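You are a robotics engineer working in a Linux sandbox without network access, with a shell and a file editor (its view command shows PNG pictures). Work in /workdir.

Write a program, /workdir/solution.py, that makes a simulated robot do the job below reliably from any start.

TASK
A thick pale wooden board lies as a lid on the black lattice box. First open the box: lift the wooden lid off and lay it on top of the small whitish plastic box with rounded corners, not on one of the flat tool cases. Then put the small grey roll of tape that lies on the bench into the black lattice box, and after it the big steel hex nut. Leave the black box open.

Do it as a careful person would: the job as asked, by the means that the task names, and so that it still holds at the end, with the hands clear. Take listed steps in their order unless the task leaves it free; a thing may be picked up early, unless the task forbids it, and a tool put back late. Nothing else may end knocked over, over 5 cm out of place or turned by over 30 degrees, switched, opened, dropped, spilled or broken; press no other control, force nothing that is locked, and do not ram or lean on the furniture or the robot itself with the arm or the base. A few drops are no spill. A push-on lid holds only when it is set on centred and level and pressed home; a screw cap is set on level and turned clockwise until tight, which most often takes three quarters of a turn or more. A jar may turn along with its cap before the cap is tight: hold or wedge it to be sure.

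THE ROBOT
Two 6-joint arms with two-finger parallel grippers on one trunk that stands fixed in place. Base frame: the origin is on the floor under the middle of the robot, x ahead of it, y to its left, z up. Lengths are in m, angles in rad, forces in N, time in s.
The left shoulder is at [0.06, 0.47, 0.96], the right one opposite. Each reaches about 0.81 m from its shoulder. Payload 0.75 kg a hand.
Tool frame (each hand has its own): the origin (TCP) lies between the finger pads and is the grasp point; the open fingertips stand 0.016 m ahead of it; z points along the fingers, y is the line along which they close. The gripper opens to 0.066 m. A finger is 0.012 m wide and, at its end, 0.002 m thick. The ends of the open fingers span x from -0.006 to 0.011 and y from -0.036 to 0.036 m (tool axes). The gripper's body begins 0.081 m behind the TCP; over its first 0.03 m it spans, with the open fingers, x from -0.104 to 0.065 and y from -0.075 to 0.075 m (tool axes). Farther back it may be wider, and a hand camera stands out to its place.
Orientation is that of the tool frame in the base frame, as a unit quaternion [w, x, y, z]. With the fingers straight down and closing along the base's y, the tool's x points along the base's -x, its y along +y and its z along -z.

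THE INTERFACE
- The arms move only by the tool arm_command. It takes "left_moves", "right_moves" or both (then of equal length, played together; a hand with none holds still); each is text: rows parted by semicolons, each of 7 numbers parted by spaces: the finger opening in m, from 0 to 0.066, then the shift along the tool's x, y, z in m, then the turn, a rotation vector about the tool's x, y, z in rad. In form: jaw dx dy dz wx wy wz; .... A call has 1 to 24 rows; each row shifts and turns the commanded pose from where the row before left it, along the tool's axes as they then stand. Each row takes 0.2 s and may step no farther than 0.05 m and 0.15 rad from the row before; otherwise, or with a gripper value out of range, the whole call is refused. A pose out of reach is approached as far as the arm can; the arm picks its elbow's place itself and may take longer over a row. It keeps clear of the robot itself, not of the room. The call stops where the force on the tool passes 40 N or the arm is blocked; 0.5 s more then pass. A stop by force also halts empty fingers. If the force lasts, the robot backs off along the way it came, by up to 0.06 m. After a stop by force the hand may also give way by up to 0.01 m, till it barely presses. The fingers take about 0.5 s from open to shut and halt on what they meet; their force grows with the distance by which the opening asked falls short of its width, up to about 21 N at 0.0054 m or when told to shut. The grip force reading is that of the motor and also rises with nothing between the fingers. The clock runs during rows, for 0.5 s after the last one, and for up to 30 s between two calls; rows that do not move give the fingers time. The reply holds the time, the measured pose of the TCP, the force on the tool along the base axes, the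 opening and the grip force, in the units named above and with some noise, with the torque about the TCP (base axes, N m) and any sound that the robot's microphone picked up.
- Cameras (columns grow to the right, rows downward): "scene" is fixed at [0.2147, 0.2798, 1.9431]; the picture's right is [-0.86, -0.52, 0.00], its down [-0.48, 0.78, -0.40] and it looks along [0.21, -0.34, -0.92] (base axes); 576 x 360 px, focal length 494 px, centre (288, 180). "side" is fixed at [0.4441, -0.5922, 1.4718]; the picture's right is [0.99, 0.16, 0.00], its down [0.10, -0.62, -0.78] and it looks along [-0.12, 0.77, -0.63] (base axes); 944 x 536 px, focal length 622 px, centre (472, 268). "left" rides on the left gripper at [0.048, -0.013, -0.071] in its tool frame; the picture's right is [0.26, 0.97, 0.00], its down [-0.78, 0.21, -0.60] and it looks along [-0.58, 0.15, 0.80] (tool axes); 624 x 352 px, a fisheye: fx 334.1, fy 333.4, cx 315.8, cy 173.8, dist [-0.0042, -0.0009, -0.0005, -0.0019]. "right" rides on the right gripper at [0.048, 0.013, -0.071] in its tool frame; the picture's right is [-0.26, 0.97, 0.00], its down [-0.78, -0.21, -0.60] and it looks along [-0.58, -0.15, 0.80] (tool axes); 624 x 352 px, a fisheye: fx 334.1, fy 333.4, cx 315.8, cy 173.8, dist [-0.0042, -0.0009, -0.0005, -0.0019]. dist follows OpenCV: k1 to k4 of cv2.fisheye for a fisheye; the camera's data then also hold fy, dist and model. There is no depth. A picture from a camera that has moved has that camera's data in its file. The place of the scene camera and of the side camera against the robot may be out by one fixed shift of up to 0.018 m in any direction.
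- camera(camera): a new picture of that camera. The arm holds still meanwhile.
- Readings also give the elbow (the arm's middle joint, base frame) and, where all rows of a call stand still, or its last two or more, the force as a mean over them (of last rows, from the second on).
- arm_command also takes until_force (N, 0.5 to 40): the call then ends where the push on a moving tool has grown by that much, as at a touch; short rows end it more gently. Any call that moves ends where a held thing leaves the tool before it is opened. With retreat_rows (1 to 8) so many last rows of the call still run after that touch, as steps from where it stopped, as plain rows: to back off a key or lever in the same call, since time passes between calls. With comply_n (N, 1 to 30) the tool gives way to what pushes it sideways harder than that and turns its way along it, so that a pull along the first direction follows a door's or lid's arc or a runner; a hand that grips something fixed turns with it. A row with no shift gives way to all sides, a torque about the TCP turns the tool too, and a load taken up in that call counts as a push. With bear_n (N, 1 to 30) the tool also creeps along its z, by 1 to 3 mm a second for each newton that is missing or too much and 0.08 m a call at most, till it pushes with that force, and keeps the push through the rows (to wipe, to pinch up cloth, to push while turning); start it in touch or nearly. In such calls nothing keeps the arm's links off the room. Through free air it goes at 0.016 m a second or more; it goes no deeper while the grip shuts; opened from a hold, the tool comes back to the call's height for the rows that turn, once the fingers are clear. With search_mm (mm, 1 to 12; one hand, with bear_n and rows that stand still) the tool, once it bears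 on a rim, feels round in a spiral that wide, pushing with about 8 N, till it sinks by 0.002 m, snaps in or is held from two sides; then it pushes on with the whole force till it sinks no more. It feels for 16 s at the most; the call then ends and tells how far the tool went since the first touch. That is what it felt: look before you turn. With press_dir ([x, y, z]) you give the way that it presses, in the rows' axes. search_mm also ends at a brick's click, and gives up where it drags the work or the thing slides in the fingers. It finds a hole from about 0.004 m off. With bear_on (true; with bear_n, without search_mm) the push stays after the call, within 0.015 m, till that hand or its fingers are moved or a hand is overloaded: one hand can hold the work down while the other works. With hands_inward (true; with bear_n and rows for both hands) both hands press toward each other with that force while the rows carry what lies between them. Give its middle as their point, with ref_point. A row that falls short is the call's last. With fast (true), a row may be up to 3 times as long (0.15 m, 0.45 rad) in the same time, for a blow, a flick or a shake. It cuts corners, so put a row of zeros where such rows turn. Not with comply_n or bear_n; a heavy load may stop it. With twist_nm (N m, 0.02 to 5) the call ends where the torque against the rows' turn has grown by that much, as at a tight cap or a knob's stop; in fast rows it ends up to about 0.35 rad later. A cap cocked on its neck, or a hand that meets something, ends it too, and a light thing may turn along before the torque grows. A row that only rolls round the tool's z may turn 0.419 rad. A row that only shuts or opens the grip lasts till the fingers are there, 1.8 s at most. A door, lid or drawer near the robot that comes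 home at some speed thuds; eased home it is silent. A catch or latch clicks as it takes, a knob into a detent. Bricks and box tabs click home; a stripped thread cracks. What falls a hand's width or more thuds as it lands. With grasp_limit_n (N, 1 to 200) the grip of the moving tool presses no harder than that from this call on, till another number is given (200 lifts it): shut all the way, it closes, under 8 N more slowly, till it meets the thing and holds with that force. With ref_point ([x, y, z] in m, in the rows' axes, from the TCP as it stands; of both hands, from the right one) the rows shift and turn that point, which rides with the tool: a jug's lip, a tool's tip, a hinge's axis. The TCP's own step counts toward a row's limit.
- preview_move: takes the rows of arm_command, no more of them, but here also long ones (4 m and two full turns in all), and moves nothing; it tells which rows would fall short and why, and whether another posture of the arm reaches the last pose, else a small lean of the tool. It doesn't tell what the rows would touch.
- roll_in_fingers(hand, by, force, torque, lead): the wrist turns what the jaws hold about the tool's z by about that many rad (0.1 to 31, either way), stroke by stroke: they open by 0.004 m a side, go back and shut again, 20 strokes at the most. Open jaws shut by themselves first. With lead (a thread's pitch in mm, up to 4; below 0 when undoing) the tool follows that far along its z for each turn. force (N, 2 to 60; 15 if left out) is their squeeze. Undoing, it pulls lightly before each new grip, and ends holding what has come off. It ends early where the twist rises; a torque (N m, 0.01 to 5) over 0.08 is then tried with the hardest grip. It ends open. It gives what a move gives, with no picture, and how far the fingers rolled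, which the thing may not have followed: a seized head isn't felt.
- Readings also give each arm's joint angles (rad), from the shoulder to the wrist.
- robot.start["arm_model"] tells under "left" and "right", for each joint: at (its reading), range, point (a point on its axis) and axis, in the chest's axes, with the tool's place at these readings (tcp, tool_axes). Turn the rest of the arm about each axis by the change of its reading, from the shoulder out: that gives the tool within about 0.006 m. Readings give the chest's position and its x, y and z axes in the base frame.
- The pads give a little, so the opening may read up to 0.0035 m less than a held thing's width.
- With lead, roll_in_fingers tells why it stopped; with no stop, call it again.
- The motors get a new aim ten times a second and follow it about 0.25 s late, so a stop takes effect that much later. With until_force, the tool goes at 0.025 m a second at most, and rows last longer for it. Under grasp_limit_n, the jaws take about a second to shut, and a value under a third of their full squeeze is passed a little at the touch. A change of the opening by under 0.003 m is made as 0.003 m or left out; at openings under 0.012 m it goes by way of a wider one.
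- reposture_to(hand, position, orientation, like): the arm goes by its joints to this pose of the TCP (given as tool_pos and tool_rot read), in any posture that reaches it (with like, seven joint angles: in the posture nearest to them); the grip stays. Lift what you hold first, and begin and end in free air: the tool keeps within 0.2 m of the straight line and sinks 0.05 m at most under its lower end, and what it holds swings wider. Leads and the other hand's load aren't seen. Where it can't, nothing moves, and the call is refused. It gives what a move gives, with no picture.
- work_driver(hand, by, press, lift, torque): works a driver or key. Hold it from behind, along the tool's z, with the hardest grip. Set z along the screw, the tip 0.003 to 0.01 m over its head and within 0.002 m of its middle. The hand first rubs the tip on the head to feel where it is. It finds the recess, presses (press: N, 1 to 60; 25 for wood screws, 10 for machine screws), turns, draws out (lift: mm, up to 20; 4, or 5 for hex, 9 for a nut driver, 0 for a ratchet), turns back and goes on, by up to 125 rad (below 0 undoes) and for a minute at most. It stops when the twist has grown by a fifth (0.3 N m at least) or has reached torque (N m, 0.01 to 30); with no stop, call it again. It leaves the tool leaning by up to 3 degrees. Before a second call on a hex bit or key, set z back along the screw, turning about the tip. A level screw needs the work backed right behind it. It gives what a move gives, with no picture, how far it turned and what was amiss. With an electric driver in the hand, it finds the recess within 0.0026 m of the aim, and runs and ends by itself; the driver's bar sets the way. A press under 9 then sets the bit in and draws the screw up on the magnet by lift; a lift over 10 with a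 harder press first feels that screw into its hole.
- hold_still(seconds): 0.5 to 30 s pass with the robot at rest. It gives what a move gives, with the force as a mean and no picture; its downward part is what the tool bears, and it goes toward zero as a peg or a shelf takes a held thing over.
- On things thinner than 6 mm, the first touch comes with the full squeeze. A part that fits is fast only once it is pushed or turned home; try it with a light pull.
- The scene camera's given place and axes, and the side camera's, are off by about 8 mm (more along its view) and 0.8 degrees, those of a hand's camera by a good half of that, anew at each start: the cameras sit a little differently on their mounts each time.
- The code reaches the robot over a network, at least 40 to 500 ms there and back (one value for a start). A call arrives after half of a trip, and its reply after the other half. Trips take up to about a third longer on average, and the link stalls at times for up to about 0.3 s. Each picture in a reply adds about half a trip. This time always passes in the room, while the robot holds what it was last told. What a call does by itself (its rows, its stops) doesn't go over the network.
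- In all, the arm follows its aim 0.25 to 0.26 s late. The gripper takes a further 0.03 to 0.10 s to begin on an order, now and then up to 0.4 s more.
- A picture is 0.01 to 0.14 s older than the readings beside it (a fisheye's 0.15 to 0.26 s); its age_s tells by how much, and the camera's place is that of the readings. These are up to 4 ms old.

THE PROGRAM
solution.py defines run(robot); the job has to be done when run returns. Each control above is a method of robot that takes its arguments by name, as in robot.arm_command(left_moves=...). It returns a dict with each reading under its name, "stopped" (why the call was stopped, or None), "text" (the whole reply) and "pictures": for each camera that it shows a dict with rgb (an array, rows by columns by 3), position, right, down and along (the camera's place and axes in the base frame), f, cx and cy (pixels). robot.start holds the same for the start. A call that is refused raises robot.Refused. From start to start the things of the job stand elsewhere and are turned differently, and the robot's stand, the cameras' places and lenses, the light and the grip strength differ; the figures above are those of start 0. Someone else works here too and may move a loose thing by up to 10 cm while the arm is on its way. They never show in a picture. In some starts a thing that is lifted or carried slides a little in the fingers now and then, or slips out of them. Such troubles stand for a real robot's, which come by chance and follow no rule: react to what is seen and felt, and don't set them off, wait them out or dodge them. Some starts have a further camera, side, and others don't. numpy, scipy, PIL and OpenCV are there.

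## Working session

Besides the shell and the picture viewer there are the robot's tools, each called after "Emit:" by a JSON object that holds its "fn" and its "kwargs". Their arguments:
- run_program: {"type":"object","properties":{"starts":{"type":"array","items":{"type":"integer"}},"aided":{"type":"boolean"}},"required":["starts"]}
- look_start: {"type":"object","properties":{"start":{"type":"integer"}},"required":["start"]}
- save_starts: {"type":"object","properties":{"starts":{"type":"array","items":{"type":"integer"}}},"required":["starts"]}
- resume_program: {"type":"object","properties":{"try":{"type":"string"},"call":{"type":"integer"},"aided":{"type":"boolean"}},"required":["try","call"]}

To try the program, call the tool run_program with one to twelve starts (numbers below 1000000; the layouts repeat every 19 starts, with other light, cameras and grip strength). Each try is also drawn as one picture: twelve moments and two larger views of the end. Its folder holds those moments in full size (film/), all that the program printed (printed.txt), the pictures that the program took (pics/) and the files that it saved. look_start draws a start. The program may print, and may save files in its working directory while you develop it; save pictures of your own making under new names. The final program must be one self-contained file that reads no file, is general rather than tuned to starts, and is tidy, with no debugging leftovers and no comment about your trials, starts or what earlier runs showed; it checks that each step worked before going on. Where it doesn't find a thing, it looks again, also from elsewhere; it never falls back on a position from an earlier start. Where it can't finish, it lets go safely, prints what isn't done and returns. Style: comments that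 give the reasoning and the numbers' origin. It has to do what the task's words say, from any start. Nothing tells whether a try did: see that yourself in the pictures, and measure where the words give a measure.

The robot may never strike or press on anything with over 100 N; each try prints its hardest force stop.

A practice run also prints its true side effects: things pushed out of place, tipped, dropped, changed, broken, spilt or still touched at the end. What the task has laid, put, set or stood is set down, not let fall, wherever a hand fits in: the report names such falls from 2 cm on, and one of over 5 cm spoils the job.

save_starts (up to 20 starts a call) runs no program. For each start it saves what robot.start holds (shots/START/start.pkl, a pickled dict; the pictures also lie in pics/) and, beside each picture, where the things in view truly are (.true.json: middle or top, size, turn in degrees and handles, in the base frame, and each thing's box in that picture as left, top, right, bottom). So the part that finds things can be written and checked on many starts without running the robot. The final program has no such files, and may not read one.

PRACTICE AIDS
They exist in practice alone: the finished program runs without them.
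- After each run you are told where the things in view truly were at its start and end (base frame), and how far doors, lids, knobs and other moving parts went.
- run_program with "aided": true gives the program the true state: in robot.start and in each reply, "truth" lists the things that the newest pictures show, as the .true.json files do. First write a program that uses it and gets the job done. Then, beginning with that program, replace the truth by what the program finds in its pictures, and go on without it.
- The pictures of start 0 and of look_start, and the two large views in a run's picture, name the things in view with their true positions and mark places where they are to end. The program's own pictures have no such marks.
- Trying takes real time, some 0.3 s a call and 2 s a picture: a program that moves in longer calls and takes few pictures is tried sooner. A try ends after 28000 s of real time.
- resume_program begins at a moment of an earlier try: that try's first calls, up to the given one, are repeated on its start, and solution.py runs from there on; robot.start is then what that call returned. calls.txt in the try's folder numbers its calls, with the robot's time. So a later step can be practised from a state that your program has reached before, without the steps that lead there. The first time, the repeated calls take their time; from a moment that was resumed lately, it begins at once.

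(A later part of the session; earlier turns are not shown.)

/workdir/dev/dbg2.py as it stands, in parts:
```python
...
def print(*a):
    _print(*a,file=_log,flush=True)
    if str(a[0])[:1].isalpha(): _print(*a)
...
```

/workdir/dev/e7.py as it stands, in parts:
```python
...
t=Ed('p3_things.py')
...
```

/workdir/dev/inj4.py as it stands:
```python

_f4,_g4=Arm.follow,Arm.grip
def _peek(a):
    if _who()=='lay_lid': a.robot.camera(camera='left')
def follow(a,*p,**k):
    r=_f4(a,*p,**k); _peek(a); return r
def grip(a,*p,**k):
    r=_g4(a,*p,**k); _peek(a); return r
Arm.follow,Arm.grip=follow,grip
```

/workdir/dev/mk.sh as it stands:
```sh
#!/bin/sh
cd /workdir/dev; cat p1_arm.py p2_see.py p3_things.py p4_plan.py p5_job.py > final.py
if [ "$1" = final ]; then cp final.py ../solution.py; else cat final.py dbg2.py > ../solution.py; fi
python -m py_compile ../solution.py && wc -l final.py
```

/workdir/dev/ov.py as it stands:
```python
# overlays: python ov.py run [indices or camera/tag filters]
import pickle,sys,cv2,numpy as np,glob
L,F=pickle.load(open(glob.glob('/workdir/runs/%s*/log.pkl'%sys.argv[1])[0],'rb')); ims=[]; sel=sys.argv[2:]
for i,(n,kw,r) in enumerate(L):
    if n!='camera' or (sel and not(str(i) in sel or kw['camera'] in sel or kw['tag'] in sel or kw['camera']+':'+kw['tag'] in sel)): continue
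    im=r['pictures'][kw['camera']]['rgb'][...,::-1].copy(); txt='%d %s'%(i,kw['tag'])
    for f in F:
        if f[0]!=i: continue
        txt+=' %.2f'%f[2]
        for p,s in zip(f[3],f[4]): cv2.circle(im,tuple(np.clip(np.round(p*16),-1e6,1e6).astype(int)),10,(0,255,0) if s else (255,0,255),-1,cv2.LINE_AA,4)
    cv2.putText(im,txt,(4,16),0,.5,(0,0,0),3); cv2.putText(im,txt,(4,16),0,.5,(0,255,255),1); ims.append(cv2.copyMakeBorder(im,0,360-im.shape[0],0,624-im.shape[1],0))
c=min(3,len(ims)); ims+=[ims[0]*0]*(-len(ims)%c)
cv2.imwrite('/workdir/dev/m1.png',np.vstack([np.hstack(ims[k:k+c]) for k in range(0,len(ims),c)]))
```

Emit:
{"fn": "run_program", "kwargs": {"starts": [300,301,302,303,304,305,306,307,308,309,310,311]}}

```text
start 300: the program ran to its end; ended at 112 s after 44 calls; force stops 0; side effects: shelf board tipped; shelf board was dropped, not set down; shelf board was let fall 9 cm into its place; picture: runs/038_start300/film.png
truly, at the start (base frame, m): shelf board middle [0.57, 0.13, 0.92], turned 90.0 degrees; screw assortment box middle [0.548, -0.225, 0.855], turned 149.0 degrees; tape roll middle [0.44, 0.0, 0.827], turned 0.0 degrees; plastic basket middle [0.57, 0.13, 0.855], turned 0.0 degrees; hex nut middle [0.415, 0.064, 0.816], turned -160.0 degrees; pump guide sheet middle [0.401, 0.214, 0.81], its own corners [[0.346, 0.12, 0.81], [0.466, 0.127, 0.81], [0.455, 0.307, 0.81], [0.335, 0.3, 0.811]], 100% lying open; screwdriver middle [0.384, -0.211, 0.821], turned 80.0 degrees; bundled rag middle [0.409, -0.08, 0.827], turned 0.0 degrees; hex bolt middle [0.398, 0.342, 0.817], turned 30.0 degrees; work glove middle [0.599, 0.278, 0.824], turned 92.0 degrees; work glove middle [0.477, 0.483, 0.852], turned 100.0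 degrees; work glove middle [0.458, 0.478, 0.824], turned 70.0 degrees; cardboard box middle [0.485, -0.45, 0.91], turned 2.0 degrees
truly, at the end (base frame, m): shelf board middle [0.562, 0.145, 0.88], turned 92.0 degrees; screw assortment box middle [0.548, -0.225, 0.855], turned 149.0 degrees; tape roll middle [0.44, 0.0, 0.827], turned 0.0 degrees; plastic basket middle [0.562, 0.136, 0.855], turned 2.0 degrees; hex nut middle [0.415, 0.064, 0.816], turned -160.0 degrees; cardboard box middle [0.485, -0.45, 0.91], turned 2.0 degrees; work glove middle [0.477, 0.483, 0.852], turned 100.0 degrees; work glove middle [0.458, 0.478, 0.824], turned 70.0 degrees; hex bolt middle [0.398, 0.342, 0.817], turned 30.0 degrees; shopping bag middle [0.56, -0.705, 0.974]
left arm stopped: stopped in row 4 (left hand): the held thing left the tool; the commanded pose is now the measured one
The lid has left the fingers.
Gave up, as the board is not to be seen. Not done: lay the lid on the white box; put the tape into the black box; put the nut into the black box; see that the lid has stayed on the white box.

start 301: the program ran to its end; ended at 271 s after 124 calls; force stops 0; side effects: none; picture: runs/038_start301/film.png
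truly, at the start (base frame, m): shelf board middle [0.47, 0.18, 0.92], turned 90.0 degrees; screw assortment box middle [0.454, -0.052, 0.855], turned 8.0 degrees; tape roll middle [0.34, 0.05, 0.827], turned 0.0 degrees; plastic basket middle [0.47, 0.18, 0.855], turned 0.0 degrees; hex nut middle [0.408, 0.054, 0.816], turned 86.0 degrees; bundled rag middle [0.309, -0.03, 0.827], turned 0.0 degrees; screwdriver middle [0.284, -0.161, 0.821], turned 80.0 degrees; pump guide sheet middle [0.301, 0.264, 0.81], its own corners [[0.246, 0.17, 0.81], [0.366, 0.177, 0.81], [0.355, 0.357, 0.81], [0.235, 0.35, 0.811]], 100% lying open; hex bolt middle [0.298, 0.392, 0.817], turned 30.0 degrees; work glove middle [0.499, 0.328, 0.824], turned 92.0 degrees; work glove middle [0.377, 0.533, 0.852], turned 100.0 degrees; work glove middle [0.358, 0.528, 0.824], turned 70.0 degrees; cardboard box middle [0.385, -0.4, 0.91], turned 2.0 degrees; heater guide sheet middle [0.67, -0.12, 0.97], its own corners [[0.769, -0.212, 0.97], [0.781, -0.043, 0.97], [0.571, -0.028, 0.97], [0.559, -0.197, 0.97]], 100% lying open; cardboard box middle [0.67, -0.12, 0.89], turned 0.0 degrees
truly, at the end (base frame, m): shelf board middle [0.416, -0.075, 0.92], turned 99.0 degrees; screw assortment box middle [0.454, -0.053, 0.855], turned 8.0 degrees; tape roll middle [0.525, 0.195, 0.831], turned 64.0 degrees; plastic basket middle [0.468, 0.18, 0.855], turned 0.0 degrees; hex nut middle [0.435, 0.162, 0.82], turned -112.0 degrees; cardboard box middle [0.385, -0.4, 0.91], turned 2.0 degrees; work glove middle [0.377, 0.533, 0.852], turned 100.0 degrees; shopping bag middle [0.46, -0.655, 0.974]; work glove middle [0.358, 0.528, 0.824], turned 70.0 degrees; hex bolt middle [0.298, 0.392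, 0.817], turned 30.0 degrees; bundled rain hat middle [0.452, 0.762, 0.856], turned 20.0 degrees; box middle [0.34, -0.835, 0.852], turned 6.0 degrees; pump guide sheet middle [0.301, 0.264, 0.81], its own corners [[0.246, 0.17, 0.81], [0.366, 0.177, 0.81], [0.355, 0.357, 0.81], [0.235, 0.35, 0.811]], 100% lying open
Done: the lid lies on the white box, the tape and the nut in the black box.

start 302: the program ran to its end; ended at 279 s after 124 calls; force stops 0; side effects: none; picture: runs/038_start302/film.png
truly, at the start (base frame, m): shelf board middle [0.47, 0.18, 0.92], turned 90.0 degrees; screw assortment box middle [0.407, -0.174, 0.855], turned -17.0 degrees; tape roll middle [0.34, 0.05, 0.827], turned 0.0 degrees; plastic basket middle [0.47, 0.18, 0.855], turned 0.0 degrees; hex nut middle [0.274, 0.139, 0.816], turned -49.0 degrees; bundled rag middle [0.309, -0.03, 0.827], turned 0.0 degrees; screwdriver middle [0.284, -0.161, 0.821], turned 80.0 degrees; pump guide sheet middle [0.301, 0.264, 0.81], its own corners [[0.246, 0.17, 0.81], [0.366, 0.177, 0.81], [0.355, 0.357, 0.81], [0.235, 0.35, 0.811]], 100% lying open; hex bolt middle [0.298, 0.392, 0.817], turned 30.0 degrees; cardboard box middle [0.385, -0.4, 0.91], turned 2.0 degrees; work glove middle [0.499, 0.328, 0.824], turned 92.0 degrees; heater guide sheet middle [0.67, -0.12, 0.97], its own corners [[0.769, -0.212, 0.97], [0.781, -0.043, 0.97], [0.571, -0.028, 0.97], [0.559, -0.197, 0.97]], 100% lying open; cardboard box middle [0.67, -0.12, 0.89], turned 0.0 degrees; work glove middle [0.377, 0.533, 0.852], turned 100.0 degrees
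truly, at the end (base frame, m): shelf board middle [0.376, -0.164, 0.92], turned 99.0 degrees; screw assortment box middle [0.407, -0.174, 0.855], turned -17.0 degrees; tape roll middle [0.511, 0.191, 0.831], turned 48.0 degrees; plastic basket middle [0.467, 0.18, 0.855], turned 0.0 degrees; hex nut middle [0.441, 0.178, 0.82], turned 92.0 degrees; cardboard box middle [0.385, -0.4, 0.91], turned 2.0 degrees; work glove middle [0.377, 0.533, 0.852], turned 100.0 degrees; shopping bag middle [0.46, -0.655, 0.974]; work glove middle [0.358, 0.528, 0.824], turned 70.0 degrees; hex bolt middle [0.298, 0.392, 0.817], turned 30.0 degrees; bundled rain hat middle [0.452, 0.762, 0.856], turned 20.0 degrees; box middle [0.34, -0.835, 0.852], turned 6.0 degrees
truly, parts that move: plumbing cupboard door turns from 0 (shut) to 110 (open) degrees: 0 at the start, 0 to 0 on the way, 0 at the end
Done: the lid lies on the white box, the tape and the nut in the black box.

start 303: the program ran to its end; ended at 279 s after 122 calls; force stops 0; side effects: none; picture: runs/038_start303/film.png
truly, at the start (base frame, m): shelf board middle [0.47, 0.13, 0.92], turned 90.0 degrees; screw assortment box middle [0.435, -0.149, 0.855], turned 82.0 degrees; tape roll middle [0.34, 0.0, 0.827], turned 0.0 degrees; plastic basket middle [0.47, 0.13, 0.855], turned 0.0 degrees; hex nut middle [0.279, 0.094, 0.816], turned -120.0 degrees; bundled rag middle [0.309, -0.08, 0.827], turned 0.0 degrees; screwdriver middle [0.284, -0.211, 0.821], turned 80.0 degrees; pump guide sheet middle [0.301, 0.214, 0.81], its own corners [[0.246, 0.12, 0.81], [0.366, 0.127, 0.81], [0.355, 0.307, 0.81], [0.235, 0.3, 0.811]], 100% lying open; hex bolt middle [0.298, 0.342, 0.817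], turned 30.0 degrees; work glove middle [0.499, 0.278, 0.824], turned 92.0 degrees; work glove middle [0.377, 0.483, 0.852], turned 100.0 degrees; work glove middle [0.358, 0.478, 0.824], turned 70.0 degrees; cardboard box middle [0.385, -0.45, 0.91], turned 2.0 degrees; heater guide sheet middle [0.67, -0.17, 0.97], its own corners [[0.769, -0.262, 0.97], [0.781, -0.093, 0.97], [0.571, -0.078, 0.97], [0.559, -0.247, 0.97]], 100% lying open
truly, at the end (base frame, m): shelf board middle [0.418, -0.147, 0.92], turned 97.0 degrees; screw assortment box middle [0.435, -0.149, 0.855], turned 82.0 degrees; tape roll middle [0.419, 0.123, 0.831], turned -66.0 degrees; plastic basket middle [0.469, 0.13, 0.855], turned 0.0 degrees; hex nut middle [0.469, 0.129, 0.82], turned 29.0 degrees; cardboard box middle [0.385, -0.45, 0.91], turned 2.0 degrees; work glove middle [0.377, 0.483, 0.852], turned 100.0 degrees; work glove middle [0.358, 0.478, 0.824], turned 70.0 degrees; shopping bag middle [0.46, -0.705, 0.974]; bundled rain hat middle [0.452, 0.712, 0.856], turned 20.0 degrees; hex bolt middle [0.298, 0.342, 0.817], turned 30.0 degrees
truly, parts that move: plumbing cupboard door turns from 0 (shut) to 110 (open) degrees: 0 at the start, 0 to 0 on the way, 0 at the end
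Done: the lid lies on the white box, the tape and the nut in the black box.

start 304: the program ran to its end; ended at 257 s after 123 calls; force stops 0; side effects: none; picture: runs/038_start304/film.png
truly, at the start (base frame, m): shelf board middle [0.52, 0.13, 0.92], turned 90.0 degrees; screw assortment box middle [0.459, -0.217, 0.855], turned -176.0 degrees; tape roll middle [0.39, 0.0, 0.827], turned 0.0 degrees; plastic basket middle [0.52, 0.13, 0.855], turned 0.0 degrees; hex nut middle [0.473, 0.012, 0.816], turned -152.0 degrees; bundled rag middle [0.359, -0.08, 0.827], turned 0.0 degrees; screwdriver middle [0.334, -0.211, 0.821], turned 80.0 degrees; bundled rain hat middle [0.502, 0.712, 0.856], turned 20.0 degrees; work glove middle [0.427, 0.483, 0.852], turned 100.0 degrees; work glove middle [0.408, 0.478, 0.824], turned 70.0 degrees; pump guide sheet middle [0.351, 0.214, 0.81], its own corners [[0.296, 0.12, 0.81], [0.416, 0.127, 0.81], [0.405, 0.307, 0.81], [0.285, 0.3, 0.811]], 100% lying open; cardboard box middle [0.435, -0.45, 0.91], turned 2.0 degrees; hex bolt middle [0.348, 0.342, 0.817], turned 30.0 degrees
truly, at the end (base frame, m): shelf board middle [0.448, -0.203, 0.92], turned 63.0 degrees; screw assortment box middle [0.459, -0.217, 0.855], turned -176.0 degrees; tape roll middle [0.472, 0.139, 0.831], turned 105.0 degrees; plastic basket middle [0.519, 0.13, 0.855], turned 0.0 degrees; hex nut middle [0.576, 0.123, 0.82], turned 167.0 degrees; cardboard box middle [0.435, -0.45, 0.91], turned 2.0 degrees; work glove middle [0.427, 0.483, 0.852], turned 100.0 degrees; work glove middle [0.408, 0.478, 0.824], turned 70.0 degrees; shopping bag middle [0.51, -0.705, 0.974]; hex bolt middle [0.348, 0.342, 0.817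], turned 30.0 degrees; bundled rain hat middle [0.502, 0.712, 0.856], turned 20.0 degrees
Done: the lid lies on the white box, the tape and the nut in the black box.

start 305: the program ran to its end; ended at 242 s after 114 calls; force stops 0; side effects: none; picture: runs/038_start305/film.png
truly, at the start (base frame, m): shelf board middle [0.496, 0.167, 0.92], turned 89.0 degrees; screw assortment box middle [0.408, -0.162, 0.855], turned -176.0 degrees; tape roll middle [0.34, 0.05, 0.827], turned 0.0 degrees; plastic basket middle [0.496, 0.167, 0.855], turned -1.0 degrees; hex nut middle [0.269, 0.086, 0.816], turned 119.0 degrees; bundled rag middle [0.309, -0.03, 0.827], turned 0.0 degrees; screwdriver middle [0.284, -0.161, 0.821], turned 80.0 degrees; work glove middle [0.499, 0.328, 0.824], turned 92.0 degrees; pump guide sheet middle [0.301, 0.264, 0.81], its own corners [[0.246, 0.17, 0.81], [0.366, 0.177, 0.81], [0.355, 0.357, 0.81], [0.235, 0.35, 0.811]], 100% lying open; hex bolt middle [0.298, 0.392, 0.817], turned 30.0 degrees; work glove middle [0.377, 0.533, 0.852], turned 100.0 degrees; work glove middle [0.358, 0.528, 0.824], turned 70.0 degrees; cardboard box middle [0.385, -0.4, 0.91], turned 2.0 degrees; heater guide sheet middle [0.67, -0.12, 0.97], its own corners [[0.769, -0.212, 0.97], [0.781, -0.043, 0.97], [0.571, -0.028, 0.97], [0.559, -0.197, 0.97]], 100% lying open; tap set case middle [0.782, 0.301, 0.95], turned 87.0 degrees; driver bit case middle [0.781, 0.302, 0.9], turned 92.0 degrees
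truly, at the end (base frame, m): shelf board middle [0.41, -0.136, 0.92], turned 11.0 degrees; screw assortment box middle [0.409, -0.163, 0.855], turned -175.0 degrees; tape roll middle [0.446, 0.152, 0.831], turned -81.0 degrees; plastic basket middle [0.494, 0.167, 0.855], turned -1.0 degrees; hex nut middle [0.527, 0.164, 0.82], turned 106.0 degrees; cardboard box middle [0.385, -0.4, 0.91], turned 2.0 degrees; work glove middle [0.377, 0.533, 0.852], turned 100.0 degrees; shopping bag middle [0.46, -0.655, 0.974]; work glove middle [0.358, 0.528, 0.824], turned 70.0 degrees; hex bolt middle [0.298, 0.392, 0.817], turned 30.0 degrees; box middle [0.34, -0.835, 0.852], turned 6.0 degrees
truly, parts that move: plumbing cupboard door turns from 0 (shut) to 110 (open) degrees: 0 at the start, 0 to 0 on the way, 0 at the end
Done: the lid lies on the white box, the tape and the nut in the black box.

start 306: the program ran to its end; ended at 271 s after 120 calls; force stops 0; side effects: none; picture: runs/038_start306/film.png
truly, at the start (base frame, m): shelf board middle [0.47, 0.13, 0.92], turned 90.0 degrees; screw assortment box middle [0.455, -0.223, 0.855], turned 66.0 degrees; tape roll middle [0.34, 0.0, 0.827], turned 0.0 degrees; plastic basket middle [0.47, 0.13, 0.855], turned 0.0 degrees; hex nut middle [0.256, -0.002, 0.816], turned -114.0 degrees; bundled rain hat middle [0.452, 0.712, 0.856], turned 20.0 degrees; bundled rag middle [0.309, -0.08, 0.827], turned 0.0 degrees; screwdriver middle [0.284, -0.211, 0.821], turned 80.0 degrees; work glove middle [0.377, 0.483, 0.852], turned 100.0 degrees; work glove middle [0.358, 0.478, 0.824], turned 70.0 degrees; parts list sheet middle [0.37, 0.97, 0.81], its own corners [[0.277, 0.835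, 0.81], [0.477, 0.845, 0.81], [0.463, 1.105, 0.81], [0.263, 1.095, 0.81]], 100% lying open; bottle middle [0.62, 0.83, 0.875], turned 0.0 degrees; cardboard box middle [0.385, -0.45, 0.91], turned 2.0 degrees; box middle [0.56, 0.99, 0.89], turned 5.0 degrees; heater guide sheet middle [0.67, -0.17, 0.97], its own corners [[0.769, -0.262, 0.97], [0.781, -0.093, 0.97], [0.571, -0.078, 0.97], [0.559, -0.247, 0.97]], 100% lying open; pump guide sheet middle [0.301, 0.214, 0.81], its own corners [[0.246, 0.12, 0.81], [0.366, 0.127, 0.81], [0.355, 0.307, 0.81], [0.235, 0.3, 0.811]], 100% lying open
truly, at the end (base frame, m): shelf board middle [0.437, -0.213, 0.92], turned 83.0 degrees; screw assortment box middle [0.455, -0.223, 0.855], turned 66.0 degrees; tape roll middle [0.506, 0.143, 0.831], turned 61.0 degrees; plastic basket middle [0.469, 0.13, 0.855], turned 0.0 degrees; hex nut middle [0.443, 0.128, 0.82], turned -86.0 degrees; cardboard box middle [0.385, -0.45, 0.91], turned 2.0 degrees; work glove middle [0.377, 0.483, 0.852], turned 100.0 degrees; work glove middle [0.358, 0.478, 0.824], turned 70.0 degrees; shopping bag middle [0.46, -0.705, 0.974]; bundled rain hat middle [0.452, 0.712, 0.856], turned 20.0 degrees; hex bolt middle [0.298, 0.342, 0.817], turned 30.0 degrees
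truly, parts that move: plumbing cupboard door turns from 0 (shut) to 110 (open) degrees: 0 at the start, 0 to 0 on the way, 0 at the end
Done: the lid lies on the white box, the tape and the nut in the black box.

start 307: the program ran to its end; ended at 268 s after 115 calls; force stops 0; side effects: none; picture: runs/038_start307/film.png
truly, at the start (base frame, m): shelf board middle [0.481, 0.127, 0.92], turned -168.0 degrees; screw assortment box middle [0.458, -0.156, 0.855], turned -107.0 degrees; tape roll middle [0.34, 0.05, 0.827], turned 0.0 degrees; plastic basket middle [0.481, 0.127, 0.855], turned 102.0 degrees; hex nut middle [0.329, 0.154, 0.816], turned 177.0 degrees; screwdriver middle [0.284, -0.161, 0.821], turned 80.0 degrees; bundled rag middle [0.309, -0.03, 0.827], turned 0.0 degrees; pump guide sheet middle [0.301, 0.264, 0.81], its own corners [[0.246, 0.17, 0.81], [0.366, 0.177, 0.81], [0.355, 0.357, 0.81], [0.235, 0.35, 0.811]], 100% lying open; cardboard box middle [0.385, -0.4, 0.91], turned 2.0 degrees; hex bolt middle [0.298, 0.392, 0.817], turned 30.0 degrees; heater guide sheet middle [0.67, -0.12, 0.97], its own corners [[0.769, -0.212, 0.97], [0.781, -0.043, 0.97], [0.571, -0.028, 0.97], [0.559, -0.197, 0.97]], 100% lying open; work glove middle [0.499, 0.328, 0.824], turned 92.0 degrees; cardboard box middle [0.67, -0.12, 0.89], turned 0.0 degrees
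truly, at the end (base frame, m): shelf board middle [0.437, -0.154, 0.92], turned -167.0 degrees; screw assortment box middle [0.458, -0.156, 0.855], turned -107.0 degrees; tape roll middle [0.489, 0.179, 0.831], turned 80.0 degrees; plastic basket middle [0.481, 0.128, 0.855], turned 102.0 degrees; hex nut middle [0.485, 0.114, 0.82], turned -169.0 degrees; cardboard box middle [0.385, -0.4, 0.91], turned 2.0 degrees; work glove middle [0.377, 0.533, 0.852], turned 100.0 degrees; work glove middle [0.358, 0.528, 0.824], turned 70.0 degrees; shopping bag middle [0.46, -0.655, 0.974]; hex bolt middle [0.298, 0.392, 0.817], turned 30.0 degrees; box middle [0.34, -0.835, 0.852], turned 6.0 degrees; pump guide sheet middle [0.301, 0.264, 0.81], its own corners [[0.246, 0.17, 0.81], [0.366, 0.177, 0.81], [0.355, 0.357, 0.81], [0.235, 0.35, 0.811]], 100% lying open
Done: the lid lies on the white box, the tape and the nut in the black box.

start 308: the program ran to its end; ended at 239 s after 113 calls; force stops 0; side effects: none; picture: runs/038_start308/film.png
truly, at the start (base frame, m): shelf board middle [0.52, 0.13, 0.92], turned 90.0 degrees; screw assortment box middle [0.543, -0.051, 0.855], turned -87.0 degrees; tape roll middle [0.39, 0.0, 0.827], turned 0.0 degrees; plastic basket middle [0.52, 0.13, 0.855], turned 0.0 degrees; hex nut middle [0.329, 0.049, 0.816], turned -82.0 degrees; bundled rag middle [0.359, -0.08, 0.827], turned 0.0 degrees; screwdriver middle [0.334, -0.211, 0.821], turned 80.0 degrees; pump guide sheet middle [0.351, 0.214, 0.81], its own corners [[0.296, 0.12, 0.81], [0.416, 0.127, 0.81], [0.405, 0.307, 0.81], [0.285, 0.3, 0.811]], 100% lying open; hex bolt middle [0.348, 0.342, 0.817], turned 30.0 degrees; work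 glove middle [0.549, 0.278, 0.824], turned 92.0 degrees; work glove middle [0.427, 0.483, 0.852], turned 100.0 degrees; work glove middle [0.408, 0.478, 0.824], turned 70.0 degrees; cardboard box middle [0.435, -0.45, 0.91], turned 2.0 degrees
truly, at the end (base frame, m): shelf board middle [0.527, -0.055, 0.92], turned 92.0 degrees; screw assortment box middle [0.543, -0.051, 0.855], turned -87.0 degrees; tape roll middle [0.467, 0.146, 0.831], turned -101.0 degrees; plastic basket middle [0.519, 0.13, 0.855], turned 0.0 degrees; hex nut middle [0.545, 0.13, 0.82], turned -129.0 degrees; cardboard box middle [0.435, -0.45, 0.91], turned 2.0 degrees; work glove middle [0.427, 0.483, 0.852], turned 100.0 degrees; work glove middle [0.408, 0.478, 0.824], turned 70.0 degrees; shopping bag middle [0.51, -0.705, 0.974]; hex bolt middle [0.348, 0.342, 0.817], turned 30.0 degrees; bundled rain hat middle [0.502, 0.712, 0.856], turned 20.0 degrees
truly, parts that move: plumbing cupboard door turns from 0 (shut) to 110 (open) degrees: 0 at the start, 0 to 0 on the way, 0 at the end
Done: the lid lies on the white box, the tape and the nut in the black box.

start 309: the program ran to its end; ended at 265 s after 118 calls; force stops 0; side effects: none; picture: runs/038_start309/film.png
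truly, at the start (base frame, m): shelf board middle [0.52, 0.18, 0.92], turned 90.0 degrees; screw assortment box middle [0.513, 0.002, 0.855], turned 108.0 degrees; tape roll middle [0.39, 0.05, 0.827], turned 0.0 degrees; plastic basket middle [0.52, 0.18, 0.855], turned 0.0 degrees; hex nut middle [0.328, 0.079, 0.816], turned 27.0 degrees; bundled rag middle [0.359, -0.03, 0.827], turned 0.0 degrees; screwdriver middle [0.334, -0.161, 0.821], turned 80.0 degrees; pump guide sheet middle [0.351, 0.264, 0.81], its own corners [[0.296, 0.17, 0.81], [0.416, 0.177, 0.81], [0.405, 0.357, 0.81], [0.285, 0.35, 0.811]], 100% lying open; hex bolt middle [0.348, 0.392, 0.817], turned 30.0 degrees; cardboard box middle [0.435, -0.4, 0.91], turned 2.0 degrees; work glove middle [0.549, 0.328, 0.824], turned 92.0 degrees; work glove middle [0.427, 0.533, 0.852], turned 100.0 degrees; heater guide sheet middle [0.72, -0.12, 0.97], its own corners [[0.819, -0.212, 0.97], [0.831, -0.043, 0.97], [0.621, -0.028, 0.97], [0.609, -0.197, 0.97]], 100% lying open
truly, at the end (base frame, m): shelf board middle [0.494, -0.001, 0.92], turned 80.0 degrees; screw assortment box middle [0.513, 0.002, 0.855], turned 108.0 degrees; tape roll middle [0.474, 0.163, 0.831], turned -113.0 degrees; plastic basket middle [0.518, 0.18, 0.855], turned 0.0 degrees; hex nut middle [0.554, 0.178, 0.82], turned -7.0 degrees; cardboard box middle [0.435, -0.4, 0.91], turned 2.0 degrees; work glove middle [0.427, 0.533, 0.852], turned 100.0 degrees; work glove middle [0.408, 0.528, 0.824], turned 70.0 degrees; shopping bag middle [0.51, -0.655, 0.974]; hex bolt middle [0.348, 0.392, 0.817], turned 30.0 degrees; bundled rain hat middle [0.502, 0.762, 0.856], turned 20.0 degrees
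truly, parts that move: plumbing cupboard door turns from 0 (shut) to 110 (open) degrees: 0 at the start, 0 to 0 on the way, 0 at the end
Done: the lid lies on the white box, the tape and the nut in the black box.

start 310: the program ran to its end; ended at 280 s after 118 calls; force stops 0; side effects: none; picture: runs/038_start310/film.png
truly, at the start (base frame, m): shelf board middle [0.536, 0.118, 0.92], turned 2.0 degrees; screw assortment box middle [0.502, -0.117, 0.855], turned -92.0 degrees; tape roll middle [0.39, 0.05, 0.827], turned 0.0 degrees; plastic basket middle [0.536, 0.118, 0.855], turned -88.0 degrees; hex nut middle [0.311, 0.128, 0.816], turned 68.0 degrees; screwdriver middle [0.334, -0.161, 0.821], turned 80.0 degrees; bundled rag middle [0.359, -0.03, 0.827], turned 0.0 degrees; pump guide sheet middle [0.351, 0.264, 0.81], its own corners [[0.296, 0.17, 0.81], [0.416, 0.177, 0.81], [0.405, 0.357, 0.81], [0.285, 0.35, 0.811]], 100% lying open; hex bolt middle [0.348, 0.392, 0.817], turned 30.0 degrees; work glove middle [0.549, 0.328, 0.824], turned 92.0 degrees; work glove middle [0.427, 0.533, 0.852], turned 100.0 degrees; work glove middle [0.408, 0.528, 0.824], turned 70.0 degrees; cardboard box middle [0.435, -0.4, 0.91], turned 2.0 degrees
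truly, at the end (base frame, m): shelf board middle [0.481, -0.113, 0.92], turned 20.0 degrees; screw assortment box middle [0.501, -0.117, 0.855], turned -92.0 degrees; tape roll middle [0.516, 0.167, 0.831], turned 105.0 degrees; plastic basket middle [0.536, 0.12, 0.855], turned -89.0 degrees; hex nut middle [0.567, 0.073, 0.82], turned 78.0 degrees; work glove middle [0.427, 0.533, 0.852], turned 100.0 degrees; cardboard box middle [0.435, -0.4, 0.91], turned 2.0 degrees; work glove middle [0.408, 0.528, 0.824], turned 70.0 degrees; shopping bag middle [0.51, -0.655, 0.974]; hex bolt middle [0.348, 0.392, 0.817], turned 30.0 degrees; bundled rain hat middle [0.502, 0.762, 0.856], turned 20.0 degrees
truly, parts that move: plumbing cupboard door turns from 0 (shut) to 110 (open) degrees: 0 at the start, 0 to 0 on the way, 0 at the end
Done: the lid lies on the white box, the tape and the nut in the black box.

start 311: the program ran to its end; ended at 296 s after 122 calls; force stops 0; side effects: none; picture: runs/038_start311/film.png
truly, at the start (base frame, m): shelf board middle [0.52, 0.18, 0.92], turned 90.0 degrees; screw assortment box middle [0.506, -0.143, 0.855], turned -96.0 degrees; tape roll middle [0.39, 0.05, 0.827], turned 0.0 degrees; plastic basket middle [0.52, 0.18, 0.855], turned 0.0 degrees; hex nut middle [0.366, 0.124, 0.816], turned -173.0 degrees; screwdriver middle [0.334, -0.161, 0.821], turned 80.0 degrees; bundled rag middle [0.359, -0.03, 0.827], turned 0.0 degrees; pump guide sheet middle [0.351, 0.264, 0.81], its own corners [[0.296, 0.17, 0.81], [0.416, 0.177, 0.81], [0.405, 0.357, 0.81], [0.285, 0.35, 0.811]], 100% lying open; hex bolt middle [0.348, 0.392, 0.817], turned 30.0 degrees; work glove middle [0.549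, 0.328, 0.824], turned 92.0 degrees; cardboard box middle [0.435, -0.4, 0.91], turned 2.0 degrees; work glove middle [0.427, 0.533, 0.852], turned 100.0 degrees; work glove middle [0.408, 0.528, 0.824], turned 70.0 degrees
truly, at the end (base frame, m): shelf board middle [0.487, -0.143, 0.92], turned 96.0 degrees; screw assortment box middle [0.506, -0.143, 0.855], turned -96.0 degrees; tape roll middle [0.472, 0.16, 0.831], turned -106.0 degrees; plastic basket middle [0.519, 0.18, 0.855], turned 0.0 degrees; hex nut middle [0.558, 0.187, 0.82], turned 70.0 degrees; work glove middle [0.427, 0.533, 0.852], turned 100.0 degrees; cardboard box middle [0.435, -0.4, 0.91], turned 2.0 degrees; work glove middle [0.408, 0.528, 0.824], turned 70.0 degrees; shopping bag middle [0.51, -0.655, 0.974]; hex bolt middle [0.348, 0.392, 0.817], turned 30.0 degrees; bundled rain hat middle [0.502, 0.762, 0.856], turned 20.0 degrees
Done: the lid lies on the white box, the tape and the nut in the black box.
```

```bash
cd /workdir; cp solution.py dev/final_038.py; tail -18 runs/038_start300/calls.txt | cut -c1-130; ls runs/038_start300/pics | grep png | tail -12
```

```text
27 72.6 s camera
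28 76.7 s arm_command
29 76.8 s camera
30 79.5 s arm_command
31 80.9 s arm_command
32 84.4 s arm_command
33 86.2 s arm_command
34 88.1 s arm_command
35 91.7 s reposture_to
36 92.8 s arm_command
37 92.8 s camera
38 97.0 s arm_command
39 97.2 s camera
40 102.8 s arm_command
41 107.0 s arm_command
42 107.2 s camera
43 111.7 s arm_command
44 111.8 s camera
010_left.png
014_scene.png
015_scene.png
018_left.png
028_scene.png
034_left.png
037_left.png
039_left.png
050_scene.png
052_right.png
056_left.png
059_scene.png
```

View /workdir/runs/038_start300/film.png

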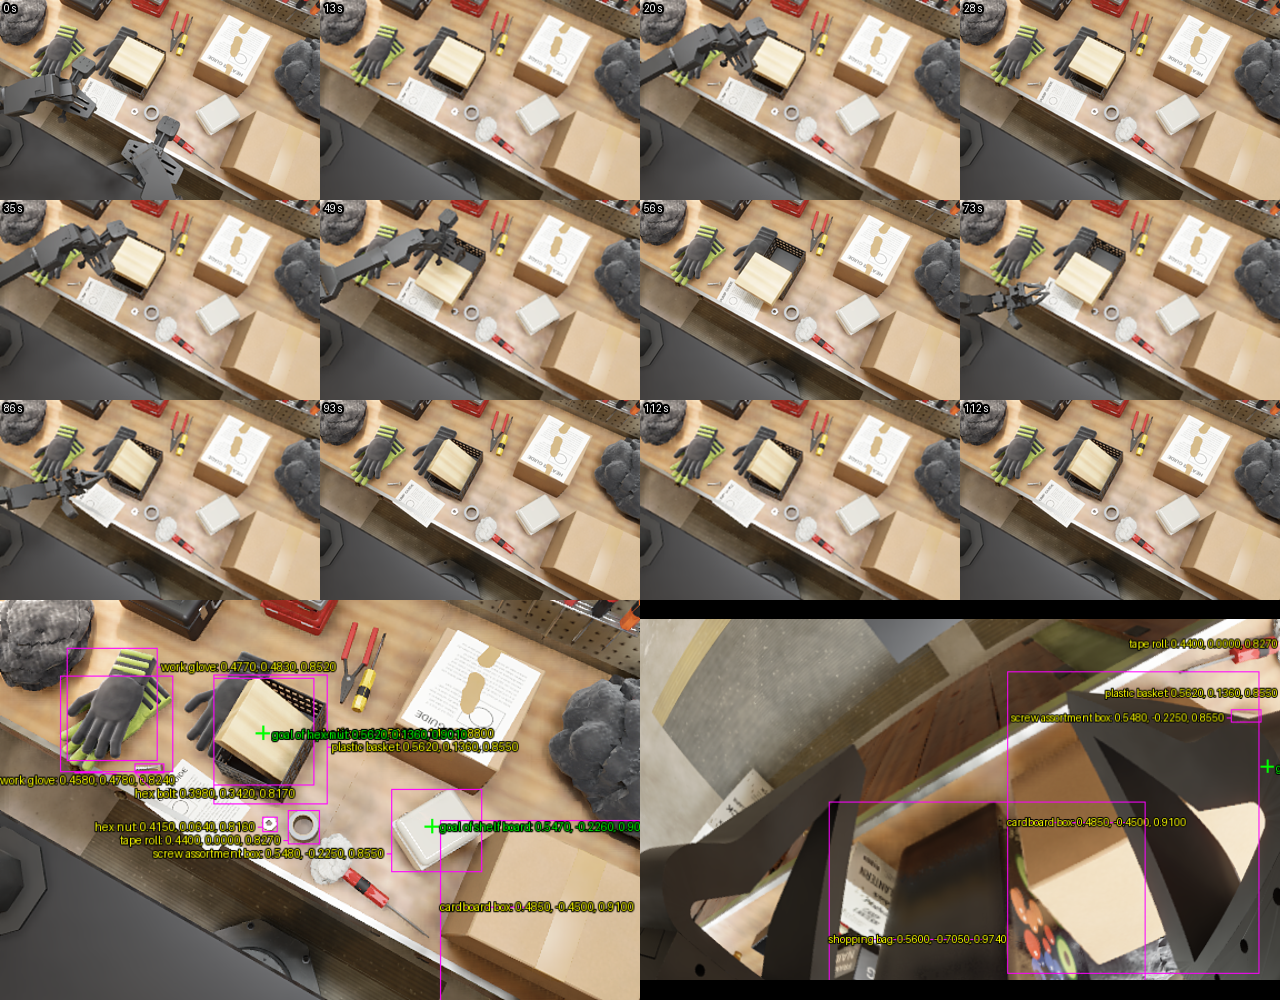

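View /workdir/runs/038_start301/film.png

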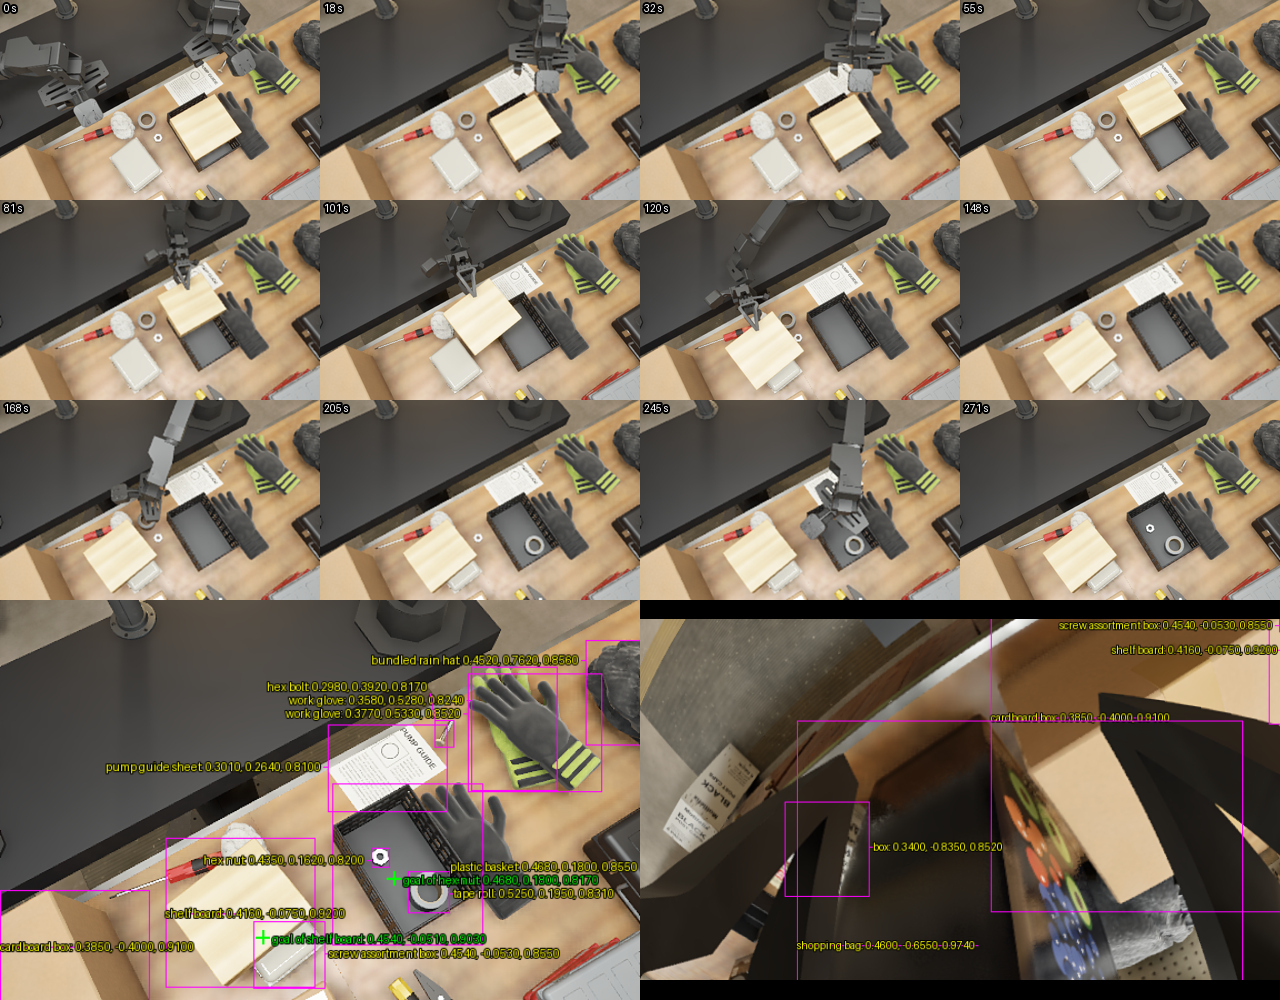

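```bash
cd /workdir/dev; sed "s/=='lay_lid'/=='carry_lid' and len(_R.log)<48/" inj4.py > inj5.py; echo 'Job.stow=lambda s,k:None' >> inj5.py; ./mk.sh; cat inj5.py >> ../solution.py
```

```text
1486 final.py
```

Emit:
{"fn": "run_program", "kwargs": {"starts": [300], "aided": true}}

```text
start 300: the program ran to its end; ended at 146 s after 78 calls; force stops 0; side effects: none; picture: runs/039_start300/film.png
truly, at the start (base frame, m): shelf board middle [0.57, 0.13, 0.92], turned 90.0 degrees; screw assortment box middle [0.548, -0.225, 0.855], turned 149.0 degrees; tape roll middle [0.44, 0.0, 0.827], turned 0.0 degrees; plastic basket middle [0.57, 0.13, 0.855], turned 0.0 degrees; hex nut middle [0.415, 0.064, 0.816], turned -160.0 degrees; pump guide sheet middle [0.401, 0.214, 0.81], its own corners [[0.346, 0.12, 0.81], [0.466, 0.127, 0.81], [0.455, 0.307, 0.81], [0.335, 0.3, 0.811]], 100% lying open; screwdriver middle [0.384, -0.211, 0.821], turned 80.0 degrees; bundled rag middle [0.409, -0.08, 0.827], turned 0.0 degrees; hex bolt middle [0.398, 0.342, 0.817], turned 30.0 degrees; work glove middle [0.599, 0.278, 0.824], turned 92.0 degrees; work glove middle [0.477, 0.483, 0.852], turned 100.0 degrees; work glove middle [0.458, 0.478, 0.824], turned 70.0 degrees; cardboard box middle [0.485, -0.45, 0.91], turned 2.0 degrees
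truly, at the end (base frame, m): shelf board middle [0.525, -0.202, 0.92], turned 79.0 degrees; screw assortment box middle [0.548, -0.225, 0.855], turned 149.0 degrees; tape roll middle [0.44, 0.0, 0.827], turned 0.0 degrees; plastic basket middle [0.57, 0.13, 0.855], turned 0.0 degrees; hex nut middle [0.415, 0.064, 0.816], turned -160.0 degrees; cardboard box middle [0.485, -0.45, 0.91], turned 2.0 degrees; work glove middle [0.477, 0.483, 0.852], turned 100.0 degrees; work glove middle [0.458, 0.478, 0.824], turned 70.0 degrees; hex bolt middle [0.398, 0.342, 0.817], turned 30.0 degrees; shopping bag middle [0.56, -0.705, 0.974]
Done: the lid lies on the white box, the tape and the nut in the black box.
```

```bash
cd /workdir/dev; cp final_038.py ../solution.py; awk '/pinch_lid/{f=1} f' ../runs/039_start300/log.txt | grep -v locate| cut -c1-200 | head -32; python ov.py 039_start300 left:pinch_lid left:carry_lid;  python -c "
import cv2; im=cv2.imread('m1.png'); cv2.imwrite('m1.png',cv2.resize(im[:720],None,fx=.8,fy=.8,interpolation=cv2.INTER_AREA))"
```

```text
  62.1 pinch_lid l [ 376  230 1027] err [ -7 -11  -3] rot 2.0 F [-1  2  5] jaw 0.066 q2 2.50
  64.3 pinch_lid l [381 242 978] err [-2  0 -2] rot 0.4 F [ 2 -2  8] jaw 0.066 q2 2.58
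  [24] left pinch_lid
      measure |n|0.4 [-2  1] off [-0.6  0.5 -0.3  1.9 -0.2  0.8] step [ 0 -2  0] as board [486 144 920] yaw 88 tilt 0 score 0.52 share 0.77 true err [-3  6  0] yaw 0
  69.1 pinch_lid l [382 241 920] err [ 0 -1  0] rot 0.2 F [-8  1 10] jaw 0.066 q2 2.66
  [26] left pinch_lid
      measure |n|0.7 [1 0] off [-0.8 -0.1  0.3  1.9 -0.5  0.9] step [-3  0  3] as board [491 142 916] yaw 88 tilt 0 score 0.55 share 0.70 true err [ 2  4 -4] yaw -0
  72.9 pinch_lid l [428 193 921] err [-1 -1  1] rot 0.7 F [-9  7  5] jaw 0.066 q2 2.43
  [28] left pinch_lid
      measure |n|2.1 [-4  0] off [-0.2  0.3 -0.7  2.3 -0.   0.5] step [6 1 0] as board [478 141 920] yaw 88 tilt 0 score 0.59 share 0.39 true err [-11   3   0] yaw -0
  75.5 pinch_lid l [441 180 919] err [ 0  1 -1] rot 0.7 F [-9  8  6] jaw 0.066 q2 2.36
  76.9 grip 0 [442 179 922] opening 0.041 force 21.9
  80.3 carry_lid l [440 181 986] err [ -1   2 -29] rot 4.4 F [  1   2 -25] jaw 0.0403 q2 2.35
  [32] left carry_lid board [489 137 973]/88/10
  81.8 carry_lid l [ 441  179 1009] err [ 0  0 -6] rot 1.0 F [  2   0 -22] jaw 0.0403 q2 2.34
  [34] left carry_lid board [ 490  135 1001]/88/6
  [35] scene watch_lid board [ 490  134 1001]/88/6
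      fit [ 3 -5 -1] board [ 487  136 1005] yaw 87 tilt 5 score 0.88 share 0.85 true err [-3  2  4] yaw -1
  85.5 carry_lid l [ 469  160 1048] err [ 0 -1  2] rot 0.6 F [-10   5 -13] jaw 0.0403 q2 2.18
  [37] left carry_lid board [ 518  114 1040]/87/5
  87.8 carry_lid l [ 443  110 1008] err [ 1  0 -1] rot 0.4 F [-7  8 -1] jaw 0.0403 q2 2.18
  [39] left carry_lid board [ 490   64 1000]/85/5
  90.2 carry_lid l [ 465   88 1039] err [-2 -1 -2] rot 0.3 F [ -8   7 -13] jaw 0.0403 q2 2.03
  [41] left carry_lid board [ 512   41 1030]/85/6
  92.6 carry_lid l [ 425   41 1009] err [-1 -1 -1] rot 0.5 F [-8 10 -2] jaw 0.0403 q2 2.03
  [43] left carry_lid board [ 470   -8 1000]/82/6
  95.2 carry_lid l [ 444   16 1048] err [-2 -2  0] rot 0.5 F [ -9  11 -12] jaw 0.0403 q2 1.87
  [45] left carry_lid board [ 488  -34 1039]/82/6
  97.5 carry_lid l [ 398  -28 1008] err [ 0  0 -1] rot 0.1 F [-4  9 -1] jaw 0.0403 q2 1.87
  [47] left carry_lid board [441 -79 998]/79/5
  [48] scene watch_lid
      fit [-2  2  0] board [ 437  -74 1006] yaw 79 tilt 2 score 0.82 share 0.87 true err [-4  5  8] yaw 0
```

View /workdir/dev/m1.png

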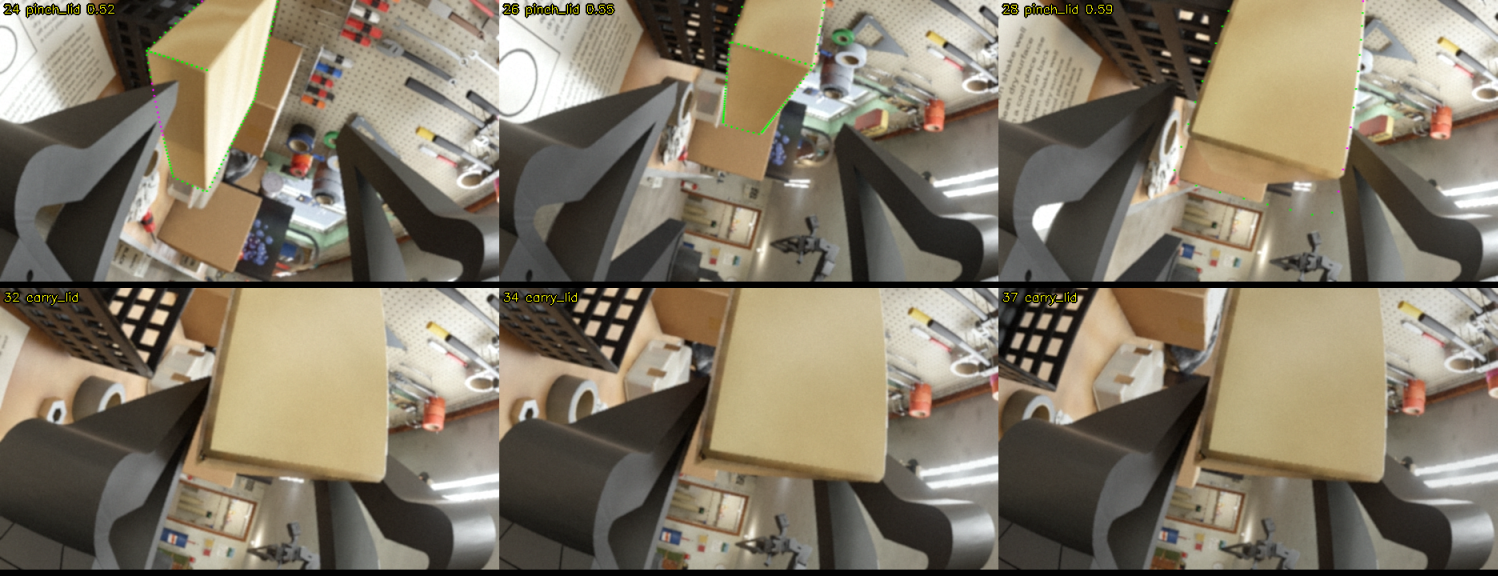

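```bash
cd /workdir; cat > solution.py <<'E'
import numpy as np
def run(robot):
    for cam in ("left","scene"):
        r=robot.camera(camera=cam)
        print(r["left_tool_pos"],r["left_opening"],r["left_grip_force"],[(t["centre"],t["yaw"],t["tilt"]) for t in r["truth"] if t["name"] in("shelf board","plastic basket")])
E
```

```text
(no output)
```

Emit:
{"fn": "resume_program", "kwargs": {"try": "038_start300", "call": 31, "aided": true}}

```text
start 300: the program crashed; ended at 81 s after 1 calls; force stops 0; side effects: shelf board is still touched; picture: runs/040_start300/film.png
truly, at the start (base frame, m): shelf board middle [0.57, 0.13, 0.92], turned 90.0 degrees; screw assortment box middle [0.548, -0.225, 0.855], turned 149.0 degrees; tape roll middle [0.44, 0.0, 0.827], turned 0.0 degrees; plastic basket middle [0.57, 0.13, 0.855], turned 0.0 degrees; hex nut middle [0.415, 0.064, 0.816], turned -160.0 degrees; pump guide sheet middle [0.401, 0.214, 0.81], its own corners [[0.346, 0.12, 0.81], [0.466, 0.127, 0.81], [0.455, 0.307, 0.81], [0.335, 0.3, 0.811]], 100% lying open; screwdriver middle [0.384, -0.211, 0.821], turned 80.0 degrees; bundled rag middle [0.409, -0.08, 0.827], turned 0.0 degrees; hex bolt middle [0.398, 0.342, 0.817], turned 30.0 degrees; work glove middle [0.599, 0.278, 0.824], turned 92.0 degrees; work glove middle [0.477, 0.483, 0.852], turned 100.0 degrees; work glove middle [0.458, 0.478, 0.824], turned 70.0 degrees; cardboard box middle [0.485, -0.45, 0.91], turned 2.0 degrees
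truly, at the end (base frame, m): shelf board middle [0.488, 0.139, 0.92], turned 87.0 degrees; screw assortment box middle [0.548, -0.225, 0.855], turned 149.0 degrees; tape roll middle [0.44, 0.0, 0.827], turned 0.0 degrees; plastic basket middle [0.57, 0.13, 0.855], turned 0.0 degrees; hex nut middle [0.415, 0.064, 0.816], turned -160.0 degrees; pump guide sheet middle [0.401, 0.214, 0.81], its own corners [[0.346, 0.12, 0.81], [0.466, 0.127, 0.81], [0.455, 0.307, 0.81], [0.335, 0.3, 0.811]], 100% lying open; hex bolt middle [0.398, 0.342, 0.817], turned 30.0 degrees; work glove middle [0.599, 0.278, 0.824], turned 92.0 degrees; bundled rag middle [0.409, -0.08, 0.827], turned 0.0 degrees; work glove middle [0.477, 0.483, 0.852], turned 100.0 degrees; work glove middle [0.458, 0.478, 0.824], turned 70.0 degrees; screwdriver middle [0.384, -0.211, 0.821], turned 80.0 degrees; cardboard box middle [0.485, -0.45, 0.91], turned 2.0 degrees; screwdriver middle [0.81, 0.038, 0.821], turned -81.0 degrees; pliers middle [0.811, 0.081, 0.815], turned -78.0 degrees; shopping bag middle [0.56, -0.705, 0.974]
Traceback (most recent call last):
  File "solution.py", line 5, in run
    print(r["left_tool_pos"],r["left_opening"],r["left_grip_force"],[(t["centre"],t["yaw"],t["tilt"]) for t in r["truth"] if t["name"] in("shelf board","plastic basket")])
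          ~^^^^^^^^^^^^^^^^^
KeyError: 'left_tool_pos'
```

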